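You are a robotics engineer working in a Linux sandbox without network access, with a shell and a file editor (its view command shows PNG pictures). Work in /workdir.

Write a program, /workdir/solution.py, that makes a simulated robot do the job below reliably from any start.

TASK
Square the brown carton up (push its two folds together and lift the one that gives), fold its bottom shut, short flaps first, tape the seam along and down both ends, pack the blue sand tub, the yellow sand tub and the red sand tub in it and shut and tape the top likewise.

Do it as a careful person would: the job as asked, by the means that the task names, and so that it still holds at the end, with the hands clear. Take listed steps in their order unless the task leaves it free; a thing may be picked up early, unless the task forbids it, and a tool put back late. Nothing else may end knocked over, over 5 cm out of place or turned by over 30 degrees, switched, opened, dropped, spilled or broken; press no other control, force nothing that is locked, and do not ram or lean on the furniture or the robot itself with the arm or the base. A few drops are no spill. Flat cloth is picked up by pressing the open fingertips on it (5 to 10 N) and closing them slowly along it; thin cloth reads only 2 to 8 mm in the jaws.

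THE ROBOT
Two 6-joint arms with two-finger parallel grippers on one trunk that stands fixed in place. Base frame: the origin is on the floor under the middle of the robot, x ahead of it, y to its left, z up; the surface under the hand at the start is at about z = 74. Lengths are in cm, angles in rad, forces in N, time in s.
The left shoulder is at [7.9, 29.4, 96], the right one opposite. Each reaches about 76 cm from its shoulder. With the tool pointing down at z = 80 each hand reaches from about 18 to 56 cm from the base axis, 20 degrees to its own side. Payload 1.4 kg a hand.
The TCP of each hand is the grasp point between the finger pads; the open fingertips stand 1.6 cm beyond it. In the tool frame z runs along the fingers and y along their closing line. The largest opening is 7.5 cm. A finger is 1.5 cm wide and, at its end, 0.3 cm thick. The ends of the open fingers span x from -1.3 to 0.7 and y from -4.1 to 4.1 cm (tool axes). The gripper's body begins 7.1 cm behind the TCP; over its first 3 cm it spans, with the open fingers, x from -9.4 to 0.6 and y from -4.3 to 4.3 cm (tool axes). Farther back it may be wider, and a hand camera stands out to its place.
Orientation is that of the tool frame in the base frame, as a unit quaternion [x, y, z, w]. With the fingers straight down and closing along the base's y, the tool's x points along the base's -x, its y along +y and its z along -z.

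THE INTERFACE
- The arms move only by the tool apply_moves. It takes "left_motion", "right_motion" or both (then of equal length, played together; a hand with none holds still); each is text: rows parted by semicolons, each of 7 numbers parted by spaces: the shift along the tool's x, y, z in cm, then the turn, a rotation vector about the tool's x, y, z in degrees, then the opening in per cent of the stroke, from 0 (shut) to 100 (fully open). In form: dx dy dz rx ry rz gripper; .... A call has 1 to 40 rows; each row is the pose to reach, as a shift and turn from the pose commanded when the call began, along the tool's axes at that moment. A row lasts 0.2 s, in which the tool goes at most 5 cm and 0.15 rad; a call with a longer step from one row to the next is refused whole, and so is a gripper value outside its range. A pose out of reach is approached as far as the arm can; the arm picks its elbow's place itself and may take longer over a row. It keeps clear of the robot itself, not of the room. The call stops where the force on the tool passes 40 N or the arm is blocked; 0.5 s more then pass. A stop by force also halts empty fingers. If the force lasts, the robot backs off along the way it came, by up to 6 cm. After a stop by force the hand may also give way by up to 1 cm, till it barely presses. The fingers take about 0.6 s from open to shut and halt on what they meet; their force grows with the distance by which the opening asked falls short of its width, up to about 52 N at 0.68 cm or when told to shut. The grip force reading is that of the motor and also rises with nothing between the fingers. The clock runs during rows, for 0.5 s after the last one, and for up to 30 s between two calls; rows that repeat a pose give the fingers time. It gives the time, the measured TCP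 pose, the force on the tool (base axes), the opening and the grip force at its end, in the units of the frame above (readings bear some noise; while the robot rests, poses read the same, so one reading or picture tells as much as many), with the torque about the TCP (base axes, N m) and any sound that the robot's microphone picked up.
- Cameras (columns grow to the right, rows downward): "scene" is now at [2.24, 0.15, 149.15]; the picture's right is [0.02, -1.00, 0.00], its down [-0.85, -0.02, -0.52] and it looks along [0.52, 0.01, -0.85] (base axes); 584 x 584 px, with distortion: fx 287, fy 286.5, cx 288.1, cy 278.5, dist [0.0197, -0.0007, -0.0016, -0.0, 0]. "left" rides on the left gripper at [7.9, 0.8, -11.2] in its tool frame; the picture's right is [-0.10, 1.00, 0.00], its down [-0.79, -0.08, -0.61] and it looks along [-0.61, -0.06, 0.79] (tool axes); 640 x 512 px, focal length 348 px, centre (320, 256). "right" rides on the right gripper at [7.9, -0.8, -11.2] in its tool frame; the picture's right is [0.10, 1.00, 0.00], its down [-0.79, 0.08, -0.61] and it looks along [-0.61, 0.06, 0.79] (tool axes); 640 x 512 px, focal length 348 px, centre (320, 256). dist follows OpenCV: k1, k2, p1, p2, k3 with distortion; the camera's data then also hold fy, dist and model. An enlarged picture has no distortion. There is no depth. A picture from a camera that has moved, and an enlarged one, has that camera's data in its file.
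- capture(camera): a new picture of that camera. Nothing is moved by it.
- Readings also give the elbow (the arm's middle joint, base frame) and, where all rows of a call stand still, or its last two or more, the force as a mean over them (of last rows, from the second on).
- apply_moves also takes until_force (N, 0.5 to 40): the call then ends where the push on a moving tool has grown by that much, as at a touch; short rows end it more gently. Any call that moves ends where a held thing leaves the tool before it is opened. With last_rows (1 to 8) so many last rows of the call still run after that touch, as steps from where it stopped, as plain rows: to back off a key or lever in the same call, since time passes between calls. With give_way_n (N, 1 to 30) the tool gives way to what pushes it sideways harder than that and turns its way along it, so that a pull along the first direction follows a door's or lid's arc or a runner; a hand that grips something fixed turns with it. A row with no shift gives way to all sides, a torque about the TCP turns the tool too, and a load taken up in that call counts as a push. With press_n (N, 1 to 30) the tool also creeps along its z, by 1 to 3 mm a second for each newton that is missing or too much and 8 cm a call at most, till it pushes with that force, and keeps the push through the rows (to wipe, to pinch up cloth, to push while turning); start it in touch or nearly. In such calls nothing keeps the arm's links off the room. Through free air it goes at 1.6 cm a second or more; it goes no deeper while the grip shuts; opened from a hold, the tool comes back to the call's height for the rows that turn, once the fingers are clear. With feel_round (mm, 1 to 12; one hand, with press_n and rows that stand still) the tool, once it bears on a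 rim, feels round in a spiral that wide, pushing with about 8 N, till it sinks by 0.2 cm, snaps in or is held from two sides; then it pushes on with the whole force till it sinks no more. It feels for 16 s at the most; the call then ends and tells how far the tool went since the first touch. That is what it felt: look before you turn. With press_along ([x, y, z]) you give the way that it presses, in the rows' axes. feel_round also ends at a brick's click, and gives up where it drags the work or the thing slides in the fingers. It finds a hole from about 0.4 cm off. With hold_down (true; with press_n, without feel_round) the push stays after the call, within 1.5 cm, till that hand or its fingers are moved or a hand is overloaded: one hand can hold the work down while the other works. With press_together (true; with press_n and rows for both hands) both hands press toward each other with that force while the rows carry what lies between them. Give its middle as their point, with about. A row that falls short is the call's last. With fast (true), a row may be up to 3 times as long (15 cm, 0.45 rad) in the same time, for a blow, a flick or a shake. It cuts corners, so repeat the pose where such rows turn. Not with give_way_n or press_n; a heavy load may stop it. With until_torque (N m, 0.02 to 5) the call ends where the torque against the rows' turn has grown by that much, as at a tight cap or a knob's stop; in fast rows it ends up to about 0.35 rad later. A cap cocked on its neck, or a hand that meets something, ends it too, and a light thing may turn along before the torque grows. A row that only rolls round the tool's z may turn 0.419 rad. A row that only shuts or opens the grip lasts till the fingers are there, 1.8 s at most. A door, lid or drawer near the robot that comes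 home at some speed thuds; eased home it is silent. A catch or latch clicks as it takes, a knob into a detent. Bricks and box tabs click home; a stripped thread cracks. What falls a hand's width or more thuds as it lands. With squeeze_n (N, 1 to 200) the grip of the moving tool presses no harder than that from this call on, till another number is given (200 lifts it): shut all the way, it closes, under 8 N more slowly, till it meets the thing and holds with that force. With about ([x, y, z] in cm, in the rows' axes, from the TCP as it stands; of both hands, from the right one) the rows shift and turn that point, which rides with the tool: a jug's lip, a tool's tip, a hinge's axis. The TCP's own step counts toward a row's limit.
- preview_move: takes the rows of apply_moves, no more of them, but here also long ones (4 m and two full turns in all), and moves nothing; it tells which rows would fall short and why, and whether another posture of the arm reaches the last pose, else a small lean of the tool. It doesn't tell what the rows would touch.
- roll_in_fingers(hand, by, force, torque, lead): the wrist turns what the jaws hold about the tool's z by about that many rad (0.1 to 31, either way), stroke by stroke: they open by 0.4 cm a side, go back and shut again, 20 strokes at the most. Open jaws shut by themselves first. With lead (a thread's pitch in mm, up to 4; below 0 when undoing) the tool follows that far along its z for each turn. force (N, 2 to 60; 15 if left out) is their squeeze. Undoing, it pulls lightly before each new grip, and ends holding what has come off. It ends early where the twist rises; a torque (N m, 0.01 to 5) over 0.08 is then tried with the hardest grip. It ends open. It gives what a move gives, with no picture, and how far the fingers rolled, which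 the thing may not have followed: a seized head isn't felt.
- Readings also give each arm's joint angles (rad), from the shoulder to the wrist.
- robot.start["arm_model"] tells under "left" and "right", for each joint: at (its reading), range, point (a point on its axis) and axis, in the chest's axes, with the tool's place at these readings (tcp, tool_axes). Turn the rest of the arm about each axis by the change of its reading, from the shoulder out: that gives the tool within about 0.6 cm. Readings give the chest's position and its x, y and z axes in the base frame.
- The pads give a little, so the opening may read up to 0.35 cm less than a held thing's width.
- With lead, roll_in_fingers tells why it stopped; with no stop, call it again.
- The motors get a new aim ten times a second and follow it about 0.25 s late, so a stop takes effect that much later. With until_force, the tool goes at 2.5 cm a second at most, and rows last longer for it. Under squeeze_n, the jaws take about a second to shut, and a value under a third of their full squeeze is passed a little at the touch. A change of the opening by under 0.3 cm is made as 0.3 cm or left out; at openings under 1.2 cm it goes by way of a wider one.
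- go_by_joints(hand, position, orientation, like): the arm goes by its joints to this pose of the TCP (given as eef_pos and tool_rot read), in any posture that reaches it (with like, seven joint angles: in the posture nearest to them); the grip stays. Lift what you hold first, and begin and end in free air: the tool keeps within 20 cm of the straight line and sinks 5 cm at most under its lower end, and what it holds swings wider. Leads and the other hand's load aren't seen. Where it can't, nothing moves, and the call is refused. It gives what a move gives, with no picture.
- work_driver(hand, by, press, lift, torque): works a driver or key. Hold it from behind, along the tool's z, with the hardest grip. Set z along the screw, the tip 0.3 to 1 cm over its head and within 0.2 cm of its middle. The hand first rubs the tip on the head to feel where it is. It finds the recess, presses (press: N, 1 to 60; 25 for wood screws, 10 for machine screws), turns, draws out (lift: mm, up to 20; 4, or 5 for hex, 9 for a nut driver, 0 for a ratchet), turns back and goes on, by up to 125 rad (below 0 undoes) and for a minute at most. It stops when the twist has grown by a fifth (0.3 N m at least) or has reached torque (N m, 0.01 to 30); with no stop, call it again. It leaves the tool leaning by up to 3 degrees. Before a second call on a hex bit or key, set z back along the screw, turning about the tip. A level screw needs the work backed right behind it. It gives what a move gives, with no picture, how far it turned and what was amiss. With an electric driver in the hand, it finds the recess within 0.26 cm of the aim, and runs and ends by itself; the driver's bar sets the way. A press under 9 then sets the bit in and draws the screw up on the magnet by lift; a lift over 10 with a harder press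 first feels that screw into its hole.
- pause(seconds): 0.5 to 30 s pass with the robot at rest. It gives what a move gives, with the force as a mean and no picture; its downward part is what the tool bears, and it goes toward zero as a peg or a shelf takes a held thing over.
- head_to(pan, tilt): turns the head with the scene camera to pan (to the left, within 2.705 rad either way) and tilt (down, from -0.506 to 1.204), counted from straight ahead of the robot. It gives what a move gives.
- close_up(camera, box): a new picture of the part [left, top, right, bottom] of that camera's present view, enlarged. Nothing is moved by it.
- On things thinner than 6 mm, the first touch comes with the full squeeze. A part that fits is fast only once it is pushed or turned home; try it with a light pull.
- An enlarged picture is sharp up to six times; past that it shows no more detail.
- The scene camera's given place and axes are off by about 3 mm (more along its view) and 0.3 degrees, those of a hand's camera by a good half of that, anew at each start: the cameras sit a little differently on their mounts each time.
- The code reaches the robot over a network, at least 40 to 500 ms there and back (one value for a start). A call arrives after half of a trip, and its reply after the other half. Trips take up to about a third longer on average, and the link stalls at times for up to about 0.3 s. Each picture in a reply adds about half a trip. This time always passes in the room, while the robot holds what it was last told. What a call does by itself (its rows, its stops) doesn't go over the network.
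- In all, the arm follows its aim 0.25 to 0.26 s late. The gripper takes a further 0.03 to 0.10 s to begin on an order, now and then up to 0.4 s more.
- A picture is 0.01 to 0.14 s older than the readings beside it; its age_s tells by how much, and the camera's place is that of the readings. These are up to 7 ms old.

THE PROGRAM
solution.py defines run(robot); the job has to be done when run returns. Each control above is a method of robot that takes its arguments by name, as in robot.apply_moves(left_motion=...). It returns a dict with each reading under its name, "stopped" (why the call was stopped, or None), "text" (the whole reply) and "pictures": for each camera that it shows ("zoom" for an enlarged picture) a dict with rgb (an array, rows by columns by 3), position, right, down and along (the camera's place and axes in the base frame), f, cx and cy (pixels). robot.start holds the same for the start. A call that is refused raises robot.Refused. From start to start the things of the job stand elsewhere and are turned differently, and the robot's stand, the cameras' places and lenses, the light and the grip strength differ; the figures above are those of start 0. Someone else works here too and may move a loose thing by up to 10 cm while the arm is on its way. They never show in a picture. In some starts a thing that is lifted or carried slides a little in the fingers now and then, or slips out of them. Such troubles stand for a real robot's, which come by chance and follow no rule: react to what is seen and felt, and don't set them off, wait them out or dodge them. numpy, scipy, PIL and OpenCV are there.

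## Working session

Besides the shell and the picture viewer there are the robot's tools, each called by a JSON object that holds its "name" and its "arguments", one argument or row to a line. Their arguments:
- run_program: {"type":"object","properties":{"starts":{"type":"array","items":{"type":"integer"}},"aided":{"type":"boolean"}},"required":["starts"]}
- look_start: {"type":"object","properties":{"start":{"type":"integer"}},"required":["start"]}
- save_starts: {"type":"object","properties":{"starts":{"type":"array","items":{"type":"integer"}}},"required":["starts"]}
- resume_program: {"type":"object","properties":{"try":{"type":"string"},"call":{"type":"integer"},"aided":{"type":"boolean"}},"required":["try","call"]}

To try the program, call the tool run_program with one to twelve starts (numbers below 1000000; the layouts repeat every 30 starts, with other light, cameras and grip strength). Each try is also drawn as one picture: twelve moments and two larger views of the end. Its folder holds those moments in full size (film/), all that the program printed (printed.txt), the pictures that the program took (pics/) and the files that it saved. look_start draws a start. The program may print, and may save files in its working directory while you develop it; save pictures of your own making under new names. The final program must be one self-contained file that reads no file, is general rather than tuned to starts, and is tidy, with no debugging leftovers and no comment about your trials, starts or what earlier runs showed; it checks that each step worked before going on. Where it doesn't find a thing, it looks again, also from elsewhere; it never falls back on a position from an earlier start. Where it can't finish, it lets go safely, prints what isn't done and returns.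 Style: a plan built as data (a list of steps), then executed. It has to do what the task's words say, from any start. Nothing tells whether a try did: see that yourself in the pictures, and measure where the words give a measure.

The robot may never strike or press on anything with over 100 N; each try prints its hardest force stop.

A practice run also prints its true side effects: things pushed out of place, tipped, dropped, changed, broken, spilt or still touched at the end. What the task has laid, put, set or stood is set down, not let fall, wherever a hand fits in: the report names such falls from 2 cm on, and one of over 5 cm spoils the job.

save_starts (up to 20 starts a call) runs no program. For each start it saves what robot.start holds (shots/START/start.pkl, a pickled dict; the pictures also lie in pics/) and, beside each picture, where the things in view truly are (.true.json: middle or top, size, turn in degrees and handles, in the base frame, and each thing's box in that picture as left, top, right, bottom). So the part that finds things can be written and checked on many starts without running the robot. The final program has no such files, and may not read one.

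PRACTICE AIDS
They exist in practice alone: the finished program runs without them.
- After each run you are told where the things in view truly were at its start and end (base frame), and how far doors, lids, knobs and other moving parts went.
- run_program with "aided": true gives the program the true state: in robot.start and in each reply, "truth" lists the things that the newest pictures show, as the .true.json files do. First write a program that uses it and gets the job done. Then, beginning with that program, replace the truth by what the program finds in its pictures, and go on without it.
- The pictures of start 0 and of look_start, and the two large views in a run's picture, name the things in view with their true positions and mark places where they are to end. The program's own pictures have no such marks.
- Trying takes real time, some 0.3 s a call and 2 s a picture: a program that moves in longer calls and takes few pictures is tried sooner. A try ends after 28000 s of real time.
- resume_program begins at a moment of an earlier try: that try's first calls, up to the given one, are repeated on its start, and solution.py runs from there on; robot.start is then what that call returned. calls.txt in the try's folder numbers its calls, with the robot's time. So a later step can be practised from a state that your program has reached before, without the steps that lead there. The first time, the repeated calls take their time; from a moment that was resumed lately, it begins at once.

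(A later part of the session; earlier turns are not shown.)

```bash
cd /workdir && ls src dev tmp | head -100 && wc -l src/*
```

```text
dev:
align.py
base.py
cat.sh
corners.awk
corners.sh
dry.py
fake.py
geo.py
last.sh
layouts.pkl
lg.sh
lib.py
mc.sh
mk.sh
mont.py
off.py
pic.py
sol.py
sub.py
sum.sh
z.sh

src:
a_base.py
b_things.py
c_see.py
c_true.py
c_work.py
d_carton.py
dev.py
e_pack.py
e_tape.py
f_plan.py
t_truth.py
z_dev.py

tmp:
a.py
a2.py
b.py
b2.py
b5.py
b6.py
b7.py
c.py
c2.py
cal.py
calres.pkl
e.py
f.py
g.py
g1.py
g17.py
g18.py
g2.py
g3.py
g4.py
g5.py
h.py
k.py
k2.py
k3.py
l.py
lag.py
lay.py
m.png
m2.png
o.py
o2.py
post.py
q.py
r.py
s.py
s2.py
s3.py
stop.py
t.py
v.py
w.py
x.py
   539 src/a_base.py
    49 src/b_things.py
   191 src/c_see.py
    82 src/c_true.py
   311 src/c_work.py
   395 src/d_carton.py
   107 src/dev.py
   169 src/e_pack.py
   276 src/e_tape.py
   115 src/f_plan.py
    61 src/t_truth.py
     3 src/z_dev.py
  2298 total
```

```bash
cd /workdir && cat src/a_base.py
```

```text
"""Erect a flat carton, tape its bottom, pack three sand tubs, and tape its top.

Lengths are in cm, forces in N, and angles in degrees except for joint angles.
"""
import math
from collections import namedtuple
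from functools import partial
from itertools import product, takewhile

import cv2
import numpy as np
from scipy import ndimage
from scipy.optimize import least_squares, minimize
from scipy.spatial.transform import Rotation

X, Y, Z = np.eye(3)
HANDS = ('left', 'right')
TABLE = 74.0
STROKE = 7.5


class Trouble(Exception):
    """A step could not be done, or did not have its effect."""


# ---------------------------------------------------------------- geometry

def vec(*values):
    return np.array(values, float)


def norm(v):
    return float(np.linalg.norm(v))


def unit(v):
    return np.asarray(v, float) / norm(v)


def cos(deg):
    return math.cos(math.radians(deg))


def sin(deg):
    return math.sin(math.radians(deg))


def toward(deg):
    return vec(cos(deg), sin(deg), 0)


def heading(v):
    return math.degrees(math.atan2(v[1], v[0]))


def wrap(deg, period=360):
    return (deg + period / 2) % period - period / 2


def level(p, z):
    return vec(p[0], p[1], z)


def turn(axis, deg):
    return Rotation.from_rotvec(unit(axis) * math.radians(deg)).as_matrix()


def rotvec(R):
    return Rotation.from_matrix(R).as_rotvec()


def blend(R0, R1, t):
    return R0 @ Rotation.from_rotvec(t * rotvec(R0.T @ R1)).as_matrix()


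def frame(z, y):
    """Tool axes with the fingers along z, closing as nearly as can be along y."""
    z = unit(z)
    y = unit(y - z * np.dot(y, z))
    return np.column_stack([np.cross(y, z), y, z])


def lean(azimuth, tilt=0.0, roll=0.0):
    """Tool axes with the fingers tilted from straight down toward an azimuth."""
    return turn(Z, azimuth) @ turn(Y, -tilt) @ np.diag([-1.0, 1.0, -1.0]) @ turn(Z, roll)


class Block(namedtuple('Block', 'centre yaw half')):
    """An upright box that the arms keep clear of when they travel."""

    def gap(self, balls):
        d = np.abs((balls[:, :3] - self.centre) @ turn(Z, self.yaw)) - self.half
        return np.linalg.norm(np.maximum(d, 0), axis=1) + np.minimum(d.max(1), 0) - balls[:, 3]


def ball_gap(a, b):
    return (np.linalg.norm(a[:, None, :3] - b[None, :, :3], axis=2) - a[:, None, 3] - b[None, :, 3]).min()


# ---------------------------------------------------------------- arms

TCP = vec(0, 0, 0)
TIP = vec(-0.3, 0, 1.6)
WRIST = vec(-4.4, 0, -16.6)
STRAIGHT_ELBOW = 0.3
YIELD = 0.15
SLACK, SLACK_PER_NEWTON = 5.2, 0.36
JOINT_STIFFNESS = vec(80, 80, 80, 10, 10, 10)
FINGER_BALLS = np.array([[-0.3, 0, 0.5, 1.1], [-1.2, 0, -2, 1.6], [-2.8, 0, -5, 2.4]])
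HAND_BALLS = np.array([[x, y, -8.8, 2.6] for x in (-7.2, -4.4, -1.6) for y in (-2.6, 2.6)]
                      + [[-4.4, 0, -12.5, 3.4], [*WRIST, 3.6], [2, 0, -12.5, 1.2], [5, 0, -12.5, 1.2], [8.2, 0, -12, 1.9]])

ROOMY = vec(0.2, 0.2, 0.55, 0.2, 0.2, 0.2)
UPPER_ARM = 7
BODY = Block(vec(0, 0, 75), 0, vec(14, 36, 22)), Block(vec(0, 0, 125), 0, vec(9, 9, 30))

Way = namedtuple('Way', 'p R grip force', defaults=(None, None, None, None))
Way.__doc__ = 'Where the working point goes, the tool axes, the opening (%) and the push; None keeps what it was.'
NO_PUSH = vec(0, 0, 0)


class Arm:
    """One arm: its kinematics, the error of its readings, and what it has been told."""

    def __init__(self, name, model, chest):
        self.name = name
        self.used = [i for i, axis in enumerate(model['axis']) if norm(axis) > 0.5]
        self.q0 = np.array(model['at'])[self.used]
        self.low, self.high = np.array(model['range'])[self.used].T
        self.low[2] = STRAIGHT_ELBOW
        self.points = np.array(model['point'])[self.used] + chest
        self.axes = np.array([unit(model['axis'][i]) for i in self.used])
        self.skews = [np.cross(np.eye(3), axis) for axis in self.axes]
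        self.p0 = np.array(model['tcp']) + chest
        self.R0 = Rotation.from_matrix(np.array(model['tool_axes']).T).as_matrix()
        self.dq, self.dp = np.zeros(6), np.zeros(3)
        self.point = TIP
        self.release()
        self.q = self.width = self.command = self.aim = self.grip = self.camera = None
        self.force = self.last_push = NO_PUSH
        self.adrift, self.slack = False, SLACK

    def take(self, weight, weight_at, balls, put_back):
        """Note what the hand now holds, and how that can be set down safely."""
        self.weight, self.weight_at, self.held, self.put_back = weight, weight_at, balls, put_back

    def release(self):
        self.take(0.0, TCP, np.zeros((0, 4)), None)

    def chain(self, q):
        """The tool's pose, and each joint's point and axis, as the robot reckons them."""
        R, shift, points, axes = np.eye(3), np.zeros(3), [], []
        for K, axis, p, d in zip(self.skews, self.axes, self.points, q - self.q0):
            points.append(R @ p + shift)
            axes.append(R @ axis)
            step = np.eye(3) + math.sin(d) * K + (1 - math.cos(d)) * K @ K
            shift = shift + R @ (p - step @ p)
            R = R @ step
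        return R @ self.p0 + shift, R @ self.R0, np.array(points), np.array(axes)

    def fk(self, q):
        p, R = self.chain(q + self.dq)[:2]
        return p + self.dp, R

    def ik(self, p, R, q, true=True):
        """Joint angles for a TCP pose, and their margin to the limits (below 0: out of reach)."""
        dq, dp = (self.dq, self.dp) if true else (0, 0)
        for _ in range(40):
            p1, R1, points, axes = self.chain(q + dq)
            error = np.r_[(p - dp - p1) / 20, rotvec(R @ R1.T)]
            if np.abs(error).max() < 1e-4:
                break
            J = np.vstack([np.cross(axes, p1 - points).T / 20, axes.T])
            step = np.linalg.solve(J.T @ J + 1e-4 * np.eye(6), J.T @ error)
            q = np.clip(q + step * min(1, 0.4 / np.abs(step).max()), self.low, self.high)
        miss = np.abs(error).max()
        return q, (min((q - self.low).min(), (self.high - q).min()) if miss < 3e-3 else -miss)

    def solve(self, p, R):
        wrist = p + R @ WRIST - self.points[0]
        swing = self.axes[0][2] * math.atan2(wrist[1], wrist[0])
        seeds = [self.q] + [vec(swing, *rest, 1.57, roll) for roll in (0, -1.5, 1.5)
                            for rest in ((0.5, 1.6, 0.5), (0.3, 2.2, -0.8))]
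        best = None
        for seed in seeds:
            best = max(filter(None, (best, self.ik(p, R, seed))), key=lambda found: found[1])
            if best[1] > 0:
                break
        return best

    def closest(self, p, R, q):
        """Joint angles for a TCP pose. Near the joints' limits the working point keeps its place, and the tool turns a little."""
        q, margin = self.ik(p, R, q)
        low, high = self.low + (0.03, 0.03, 0.12, 0.03, 0.03, 0.03), self.high - 0.03
        if margin > 0 and (low < q).all() and (q < high).all():
            return q

        def misses(q):
            p1, R1 = self.fk(q)
            return np.r_[p1 - p + (R1 - R) @ self.point, 5 * rotvec(R1 @ R.T)]

        fit = least_squares(misses, np.clip(q, low + 1e-6, high - 1e-6), bounds=(low, high))
        dev_closest(self, p, fit)  #DEV
        if norm(fit.fun) > 1.25:
            raise Trouble('the %s hand cannot reach its place' % self.name)
        return fit.x

    def ease(self, ways):
        """How well all these ways are within reach: the least margin to a joint's limit, as far as that matters."""
        return min(0.2, *(self.solve(way.p - way.R @ self.point, way.R)[1] for way in ways))

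    def sag(self, q, force):
        """How far the soft joints yield while the tool carries its load and pushes with this force."""
        p, R, points, axes = self.chain(q + self.dq)
        torque = np.cross(p + R @ self.point - points, -force) + np.cross(p + R @ self.weight_at - points, -self.weight * Z)
        return (torque * axes).sum(1) / 100 / JOINT_STIFFNESS

    def command_for(self, q, force):
        """The pose to command for a push. A hand that lags too far behind counts as blocked, so the push may be lessened."""
        place = self.fk(q)[0]
        for share in np.linspace(1, 0.3, 15):
            p, R = self.chain(np.clip(q - self.sag(q, share * force), self.low + 0.01, self.high - 0.01))[:2]
            if norm(p - place) < self.slack + SLACK_PER_NEWTON * norm(share * force + self.weight * Z):
                break
        DEV.setdefault('share', {})[self.name] = share if force.any() else 1  #DEV
        return p, R

    def balls(self, q, grip=None):
        """Spheres (x, y, z, radius) that cover the arm and what it holds."""
        p, R, points, axes = self.chain(q + self.dq)
        spread = vec(0, (self.grip if grip is None else grip) / 200 * STROKE, 0, 0)
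        tool = np.vstack([FINGER_BALLS + spread, FINGER_BALLS - spread, HAND_BALLS, self.held])
        wrist, along = p + R @ WRIST, unit(points[3] - points[2])
        across = np.cross(axes[2], along)
        knee = points[2] + 6 * along + 5.5 * across * np.sign(across[2])
        parts = [np.c_[p + tool[:, :3] @ R.T, tool[:, 3]],
                 [[*(wrist + 6.3 * unit(points[4] - wrist)), 3.7], [*points[2], 6], [*(wrist + points[3]) / 2, 3.8]],
                 np.c_[np.linspace(knee, points[3], 7), np.full(7, 3.9)],
                 np.c_[np.linspace(points[1], points[2], UPPER_ARM), np.full(UPPER_ARM, 3.9)]]
        return np.vstack(parts) + np.r_[self.dp, 0]

    def reckon_aim(self):
        """Work out from the command where the hand has been sent."""
        q = self.ik(*self.command, self.q, true=False)[0]
        self.aim = self.fk(q + self.sag(q, self.force))

    def settle(self):
        """At the start and after a stop, the arm is commanded to where it stood, which is about where it stands."""
        self.command, self.force, self.adrift = self.command_for(self.q, NO_PUSH), NO_PUSH, True
        self.reckon_aim()

    def at(self):
        """Where the working point is."""
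        p, R = self.fk(self.q)
        return p + R @ self.point

    def goal(self):
        """Where the working point has been sent."""
        return self.aim[0] + self.aim[1] @ self.point

    def way(self):
        """The waypoint to which the hand has been sent."""
        return Way(self.goal(), self.aim[1], self.grip, self.force)


# ---------------------------------------------------------------- pictures

class View:
    """A picture with its camera."""

    def __init__(self, picture):
        self.rgb = np.asarray(picture['rgb'])
        self.p = np.array(picture['position'], float)
        self.R = np.array([picture['right'], picture['down'], picture['along']], float)
        self.K = np.array([[picture['f'], 0, picture['cx']], [0, picture.get('fy', picture['f']), picture['cy']], [0, 0, 1]], float)
        self.dist = np.array(picture.get('dist', np.zeros(5)), float)

    def pixel(self, points):
        c = (np.asarray(points, float) - self.p) @ self.R.T
        depth = np.maximum(c[..., 2], 0.5)
        x, y = c[..., 0] / depth, c[..., 1] / depth
        if self.dist.any():
            k1, k2, p1, p2, k3 = self.dist
            r2 = x * x + y * y
            gain = 1 + r2 * (k1 + r2 * (k2 + r2 * k3))
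            x, y = x * gain + 2 * p1 * x * y + p2 * (r2 + 2 * x * x), y * gain + p1 * (r2 + 2 * y * y) + 2 * p2 * x * y
        return np.stack([self.K[0, 0] * x + self.K[0, 2], self.K[1, 1] * y + self.K[1, 2]], -1)

    def ray(self, pixels):
        pixels = np.asarray(pixels, float)
        flat = cv2.undistortPoints(pixels.reshape(-1, 1, 2), self.K, self.dist).reshape(-1, 2)
        return (np.c_[flat, np.ones(len(flat))] @ self.R).reshape(pixels.shape[:-1] + (3,))

    def on_level(self, pixels, z):
        d = self.ray(pixels)
        return self.p + d * ((z - self.p[2]) / d[..., 2])[..., None]

    def sample(self, image, points):
        """An image's values where a grid of points is seen."""
        pixels = self.pixel(points).astype(np.float32)
        return cv2.remap(image, pixels[..., 0], pixels[..., 1], cv2.INTER_LINEAR)

    def scale(self, point):
        """Pixels per cm at a point."""
        return self.K[0, 0] / np.maximum((np.asarray(point) - self.p) @ self.R[2], 1)


# ---------------------------------------------------------------- the robot

class Rig:
    """Moves the arms in true coordinates, with pushes, and takes pictures."""

    def __init__(self, robot):
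        self.robot = robot
        start = robot.start
        start = dev_start(start)  #DEV
        chest = np.array(start['chest position'], float)
        self.arms = {hand: Arm(hand, start['arm_model'][hand], chest) for hand in HANDS}
        self.left, self.right = self.arms.values()
        self.blocks = {}
        self.scene = self.head = None
        self.sounds = ''
        self.read(start)
        for arm in self.arms.values():
            arm.grip = min(100.0, arm.width / STROKE * 100)
            arm.settle()
            view, (p, R) = View(start['pictures'][arm.name]), arm.command
            arm.camera = (view.p - p) @ R, view.R @ R

    def read(self, reply):
        dev_read(self, reply)  #DEV
        self.sounds += ''.join(line for line in reply.get('text', '').split('\n') if line.startswith('heard:'))
        for hand, arm in self.arms.items():
            if hand + '_eef_pos' in reply:
                pose = np.array(reply[hand + '_eef_pos'], float), Rotation.from_quat(reply[hand + '_tool_rot']).as_matrix()
                arm.q = arm.ik(*pose, np.array(reply[hand + '_joint angles'])[arm.used], true=False)[0]
                arm.width = reply[hand + '_width']
        return reply

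    def heard(self):
        sounds, self.sounds = self.sounds, ''
        return sounds

    def move(self, left=None, right=None, step=3.0, swing=0.11, hold=0):
        """Take one or both hands through waypoints, by so many cm and rad a row at most."""
        ways = {self.arms[hand]: [w] if isinstance(w, Way) else w for hand, w in zip(HANDS, (left, right)) if w is not None}
        last = {arm: arm.way() for arm in ways}
        rows = {arm: [] for arm in ways}
        for k in range(max(map(len, ways.values()))):
            ahead = {arm: Way(*(old if new is None else new for old, new in zip(last[arm], w[min(k, len(w) - 1)])))
                     for arm, w in ways.items()}
            count = max(self.row_count(arm, last[arm], ahead[arm], step, swing) for arm in ways)
            for arm in ways:
                a, b = last[arm], ahead[arm]
                rows[arm] += [Way(a.p + (b.p - a.p) * t, blend(a.R, b.R, t), b.grip, a.force + (b.force - a.force) * t)
                              for t in np.arange(1, count + 1) / count]
            last = ahead
        self.play({arm: r + r[-1:] * hold for arm, r in rows.items()})

    def follow(self, only=1, **ways):
        """Take hands through waypoints, making up at each for how far the soft arms fell short (only along some axes)."""
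        extras = {hand: np.zeros(3) for hand in ways}
        DEV['quiet'] = 1  #DEV
        for row in zip(*ways.values()):
            self.move(step=1, **{hand: way._replace(p=way.p + extras[hand]) for hand, way in zip(ways, row)})
            dev_follow(self, ways, row, extras)  #DEV
            for hand, way in zip(ways, row):
                extra = extras[hand] + 0.8 * only * (way.p - self.arms[hand].at())
                extras[hand] = extra / max(1, norm(extra) / 3)
        DEV['quiet'] = 0  #DEV

    def feel(self, arm, place):
        """From just above a surface, lower a hand by a slowly growing push, and return the height at which it bears."""
        for _ in range(5):
            self.move(**{arm.name: [Way(place, force=-push * Z) for push in np.linspace(0, 7, 11)]}, step=0.6)
            sunk, place = (place - arm.at())[2], level(place, arm.at()[2])
            if sunk < 0.5:
                return place[2] + YIELD
        raise Trouble('there is nothing under the %s hand' % arm.name)

    @staticmethod
    def row_count(arm, a, b, step, swing):
        push = norm(b.force - a.force)
        shift = max(norm(b.p - a.p) / step, norm(b.p - a.p - (b.R - a.R) @ arm.point) / 3.5)
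        return max(1, math.ceil(max(shift + push / 2, norm(rotvec(a.R.T @ b.R)) / swing + push / 4) - 1e-6))

    @staticmethod
    def commands(arm, rows):
        """Each row with the pose that has to be commanded for it."""
        q, out = arm.q, []
        for row in rows:
            q = arm.closest(row.p - row.R @ arm.point, row.R, q)
            dev_row(arm, q, min((q - arm.low).min(), (arm.high - q).min()))  #DEV
            out.append((row, arm.command_for(q, row.force)))
        return out

    @staticmethod
    def divided(plans):
        """Split any row whose command is too far from the one before it."""
        out = {arm: [(None, arm.command)] for arm in plans}
        for rows in zip(*plans.values()):
            jumps = [(arm, row, *out[arm][-1][1], *command) for arm, (row, command) in zip(plans, rows)]
            count = 1 + int(max(max(norm(p - p0) / 4.9, norm(rotvec(R0.T @ R)) / 0.147) for _, _, p0, R0, p, R in jumps))
            for arm, row, p0, R0, p, R in jumps:
                out[arm] += [(row, (p0 + (p - p0) * t, blend(R0, R, t))) for t in np.arange(1, count + 1) / count]
        return {arm: plan[1:] for arm, plan in out.items()}

    def send(self, plans):
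        """Make one call of these rows."""
        motion = {}
        for arm, plan in plans.items():
            p0, R0 = arm.command
            motion[arm.name + '_motion'] = ';'.join(
                ' '.join('%.3f' % v for v in (*(R0.T @ (p - p0)), *np.degrees(rotvec(R0.T @ R)), row.grip))
                for row, (p, R) in plan)
        try:
            reply = self.read(self.robot.apply_moves(**motion))
        except self.robot.Refused as refusal:
            raise Trouble('a move was refused: %s' % refusal) from None
        for arm, plan in plans.items():
            row, arm.command = plan[-1]
            arm.aim, arm.grip, arm.force = (row.p - row.R @ arm.point, row.R), row.grip, row.force
            arm.last_push = row.force
        dev_moved(self, plans, reply)  #DEV
        return reply

    def play(self, rows, restarts=2):
        """Run through the rows. Where a hand counts as blocked though it is in its place, it goes on with a lighter push."""
        plans = self.divided({arm: self.commands(arm, ways) for arm, ways in rows.items()})
        count = max(map(len, plans.values()))
        for first in range(0, count, 40):
            reply = self.send({arm: plan[first:first + 40] for arm, plan in plans.items()})
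            if reply['stopped'] or 'out of reach' in reply['text']:
                break
        else:
            return
        last = min(first + 40, count) - 1
        rest = {arm: [row for row, _ in plans[arm][last:]] if arm in plans else [arm.way()] * (count - last) for arm in self.arms.values()}
        astray = max(norm(arm.at() - arm.goal()) - 0.35 * norm(arm.force) for arm in plans)
        for arm in self.arms.values() if reply['stopped'] else plans:
            arm.settle()
        if not ('blocked' in (reply['stopped'] or '') and restarts and astray < 3):
            raise Trouble('a move was stopped: %s' % (reply['stopped'] or 'out of reach'))
        for arm in plans:
            arm.slack = max(arm.slack - 0.7, SLACK - 1.4)
        self.play(rest, restarts - 1)

    def clearance(self, arm, q, other, grip=None):
        balls = arm.balls(q, grip)
        return min(ball_gap(balls, other) - 1, *(block.gap(balls).min() for block in self.blocks.values()),
                   *(block.gap(balls[:-UPPER_ARM]).min() for block in BODY))

    def route(self, arm, end, grip):
        """Joint waypoints from where the arm is to the end, clear of the blocks and of the robot itself."""
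        start = arm.closest(*arm.aim, arm.q)
        other = next(a.balls(a.q) for a in self.arms.values() if a is not arm)
        ends = [(arm.fk(q)[0], self.clearance(arm, q, other, grip)) for q in (start, end)]

        def steps(a, b):
            return list(np.linspace(a, b, 2 + int(np.abs((b - a) * (3, 3, 2.5, 1.5, 1.2, 1)).max() / 0.16))[1:])

        def is_clear(q):
            p = arm.fk(q)[0]
            need = min([3.5] + [gap - 0.4 + 0.3 * max(0, norm(p - at) - 2) for at, gap in ends])
            return self.clearance(arm, q, other, grip) > need

        def grow(paths, target):
            path = min(paths, key=lambda path: norm(path[-1] - target))
            whole = steps(path[-1], target)
            free = list(takewhile(is_clear, whole))
            paths.append(path + free)
            return len(free) == len(whole)

        chance = np.random.default_rng(0)
        trees = [[start]], [[end]]
        for k in range(500):
            if grow(trees[k % 2], trees[1 - k % 2][-1][-1]):
                break
            bend = chance.normal(0, min(0.2 + k / 100, 0.8), 6) * (0.7, 1, 1, 1, 0.7, 0.3)
            grow(trees[k % 2], np.clip(start + chance.uniform() * (end - start) + bend, arm.low + 0.2, arm.high - ROOMY))
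        else:
            log('NO WAY', np.round(start, 2), np.round(end, 2), [(f1(p), round(g, 1)) for p, g in ends])  #DEV
            raise Trouble('there is no free way for the %s hand' % arm.name)
        path = trees[0][-1] + trees[1][-1][-2::-1]
        for _ in range(40 if k else 0):
            i, j = sorted(chance.integers(len(path), size=2))
            cut = steps(path[i], path[j])
            if len(cut) < j - i and all(map(is_clear, cut)):
                path[i + 1:j + 1] = cut
        return path

    def travel(self, arm, way):
        """Take one hand through free air to a waypoint."""
        p = way.p - way.R @ arm.point
        end = arm.closest(p, way.R, arm.solve(p, way.R)[0])
        grip = arm.grip if way.grip is None else way.grip
        poses = [arm.fk(q) for q in self.route(arm, end, grip)]
        self.move(**{arm.name: [Way(p + R @ arm.point, R, grip, NO_PUSH) for p, R in poses]}, step=4.2, swing=0.135)
        if arm.adrift:
            self.renew_command(arm)

    def renew_command(self, arm):
        """Rows only shift the last command. A move by joints sets it outright, so that it is known exactly again."""
        p, R = arm.command
        try:
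            reply = self.robot.go_by_joints(hand=arm.name, position=p.tolist(), orientation=Rotation.from_matrix(R).as_quat().tolist(),
                                            like=np.insert(arm.q, 2, 0).tolist())
        except self.robot.Refused:
            log('   RENEW refused')  #DEV
            return
        arm.adrift = bool(self.read(reply)['stopped'])
        log('   RENEW', arm.name, f1(arm.at() - arm.goal()), reply['stopped'] or '')  #DEV

    def wait(self, seconds):
        self.read(self.robot.pause(seconds=seconds))

    def look(self, camera='scene'):
        view = View(self.read(self.robot.capture(camera=camera))['pictures'][camera])
        if camera == 'scene':
            self.scene = view
        else:
            arm = self.arms[camera]
            p, R = arm.fk(arm.q)
            view.p, view.R = p + R @ arm.camera[0], arm.camera[1] @ R.T
        return view

    def face(self, pan, tilt):
        if self.head != (pan, tilt):
            self.head = pan, tilt
            self.read(self.robot.head_to(pan=pan, tilt=tilt))
            self.look()

    def zoom(self, point, radius):
        """An enlarged picture of the scene within so many cm of a point."""
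        height, width = self.scene.rgb.shape[:2]
        half = min(radius * self.scene.scale(point), min(height, width) / 2 - 1)
        u, v = np.clip(self.scene.pixel(point), half, (width - half, height - half))
        reply = self.robot.close_up(camera='scene', box=[int(u - half), int(v - half), int(u + half), int(v + half)])
        return View(self.read(reply)['pictures']['zoom'])
```

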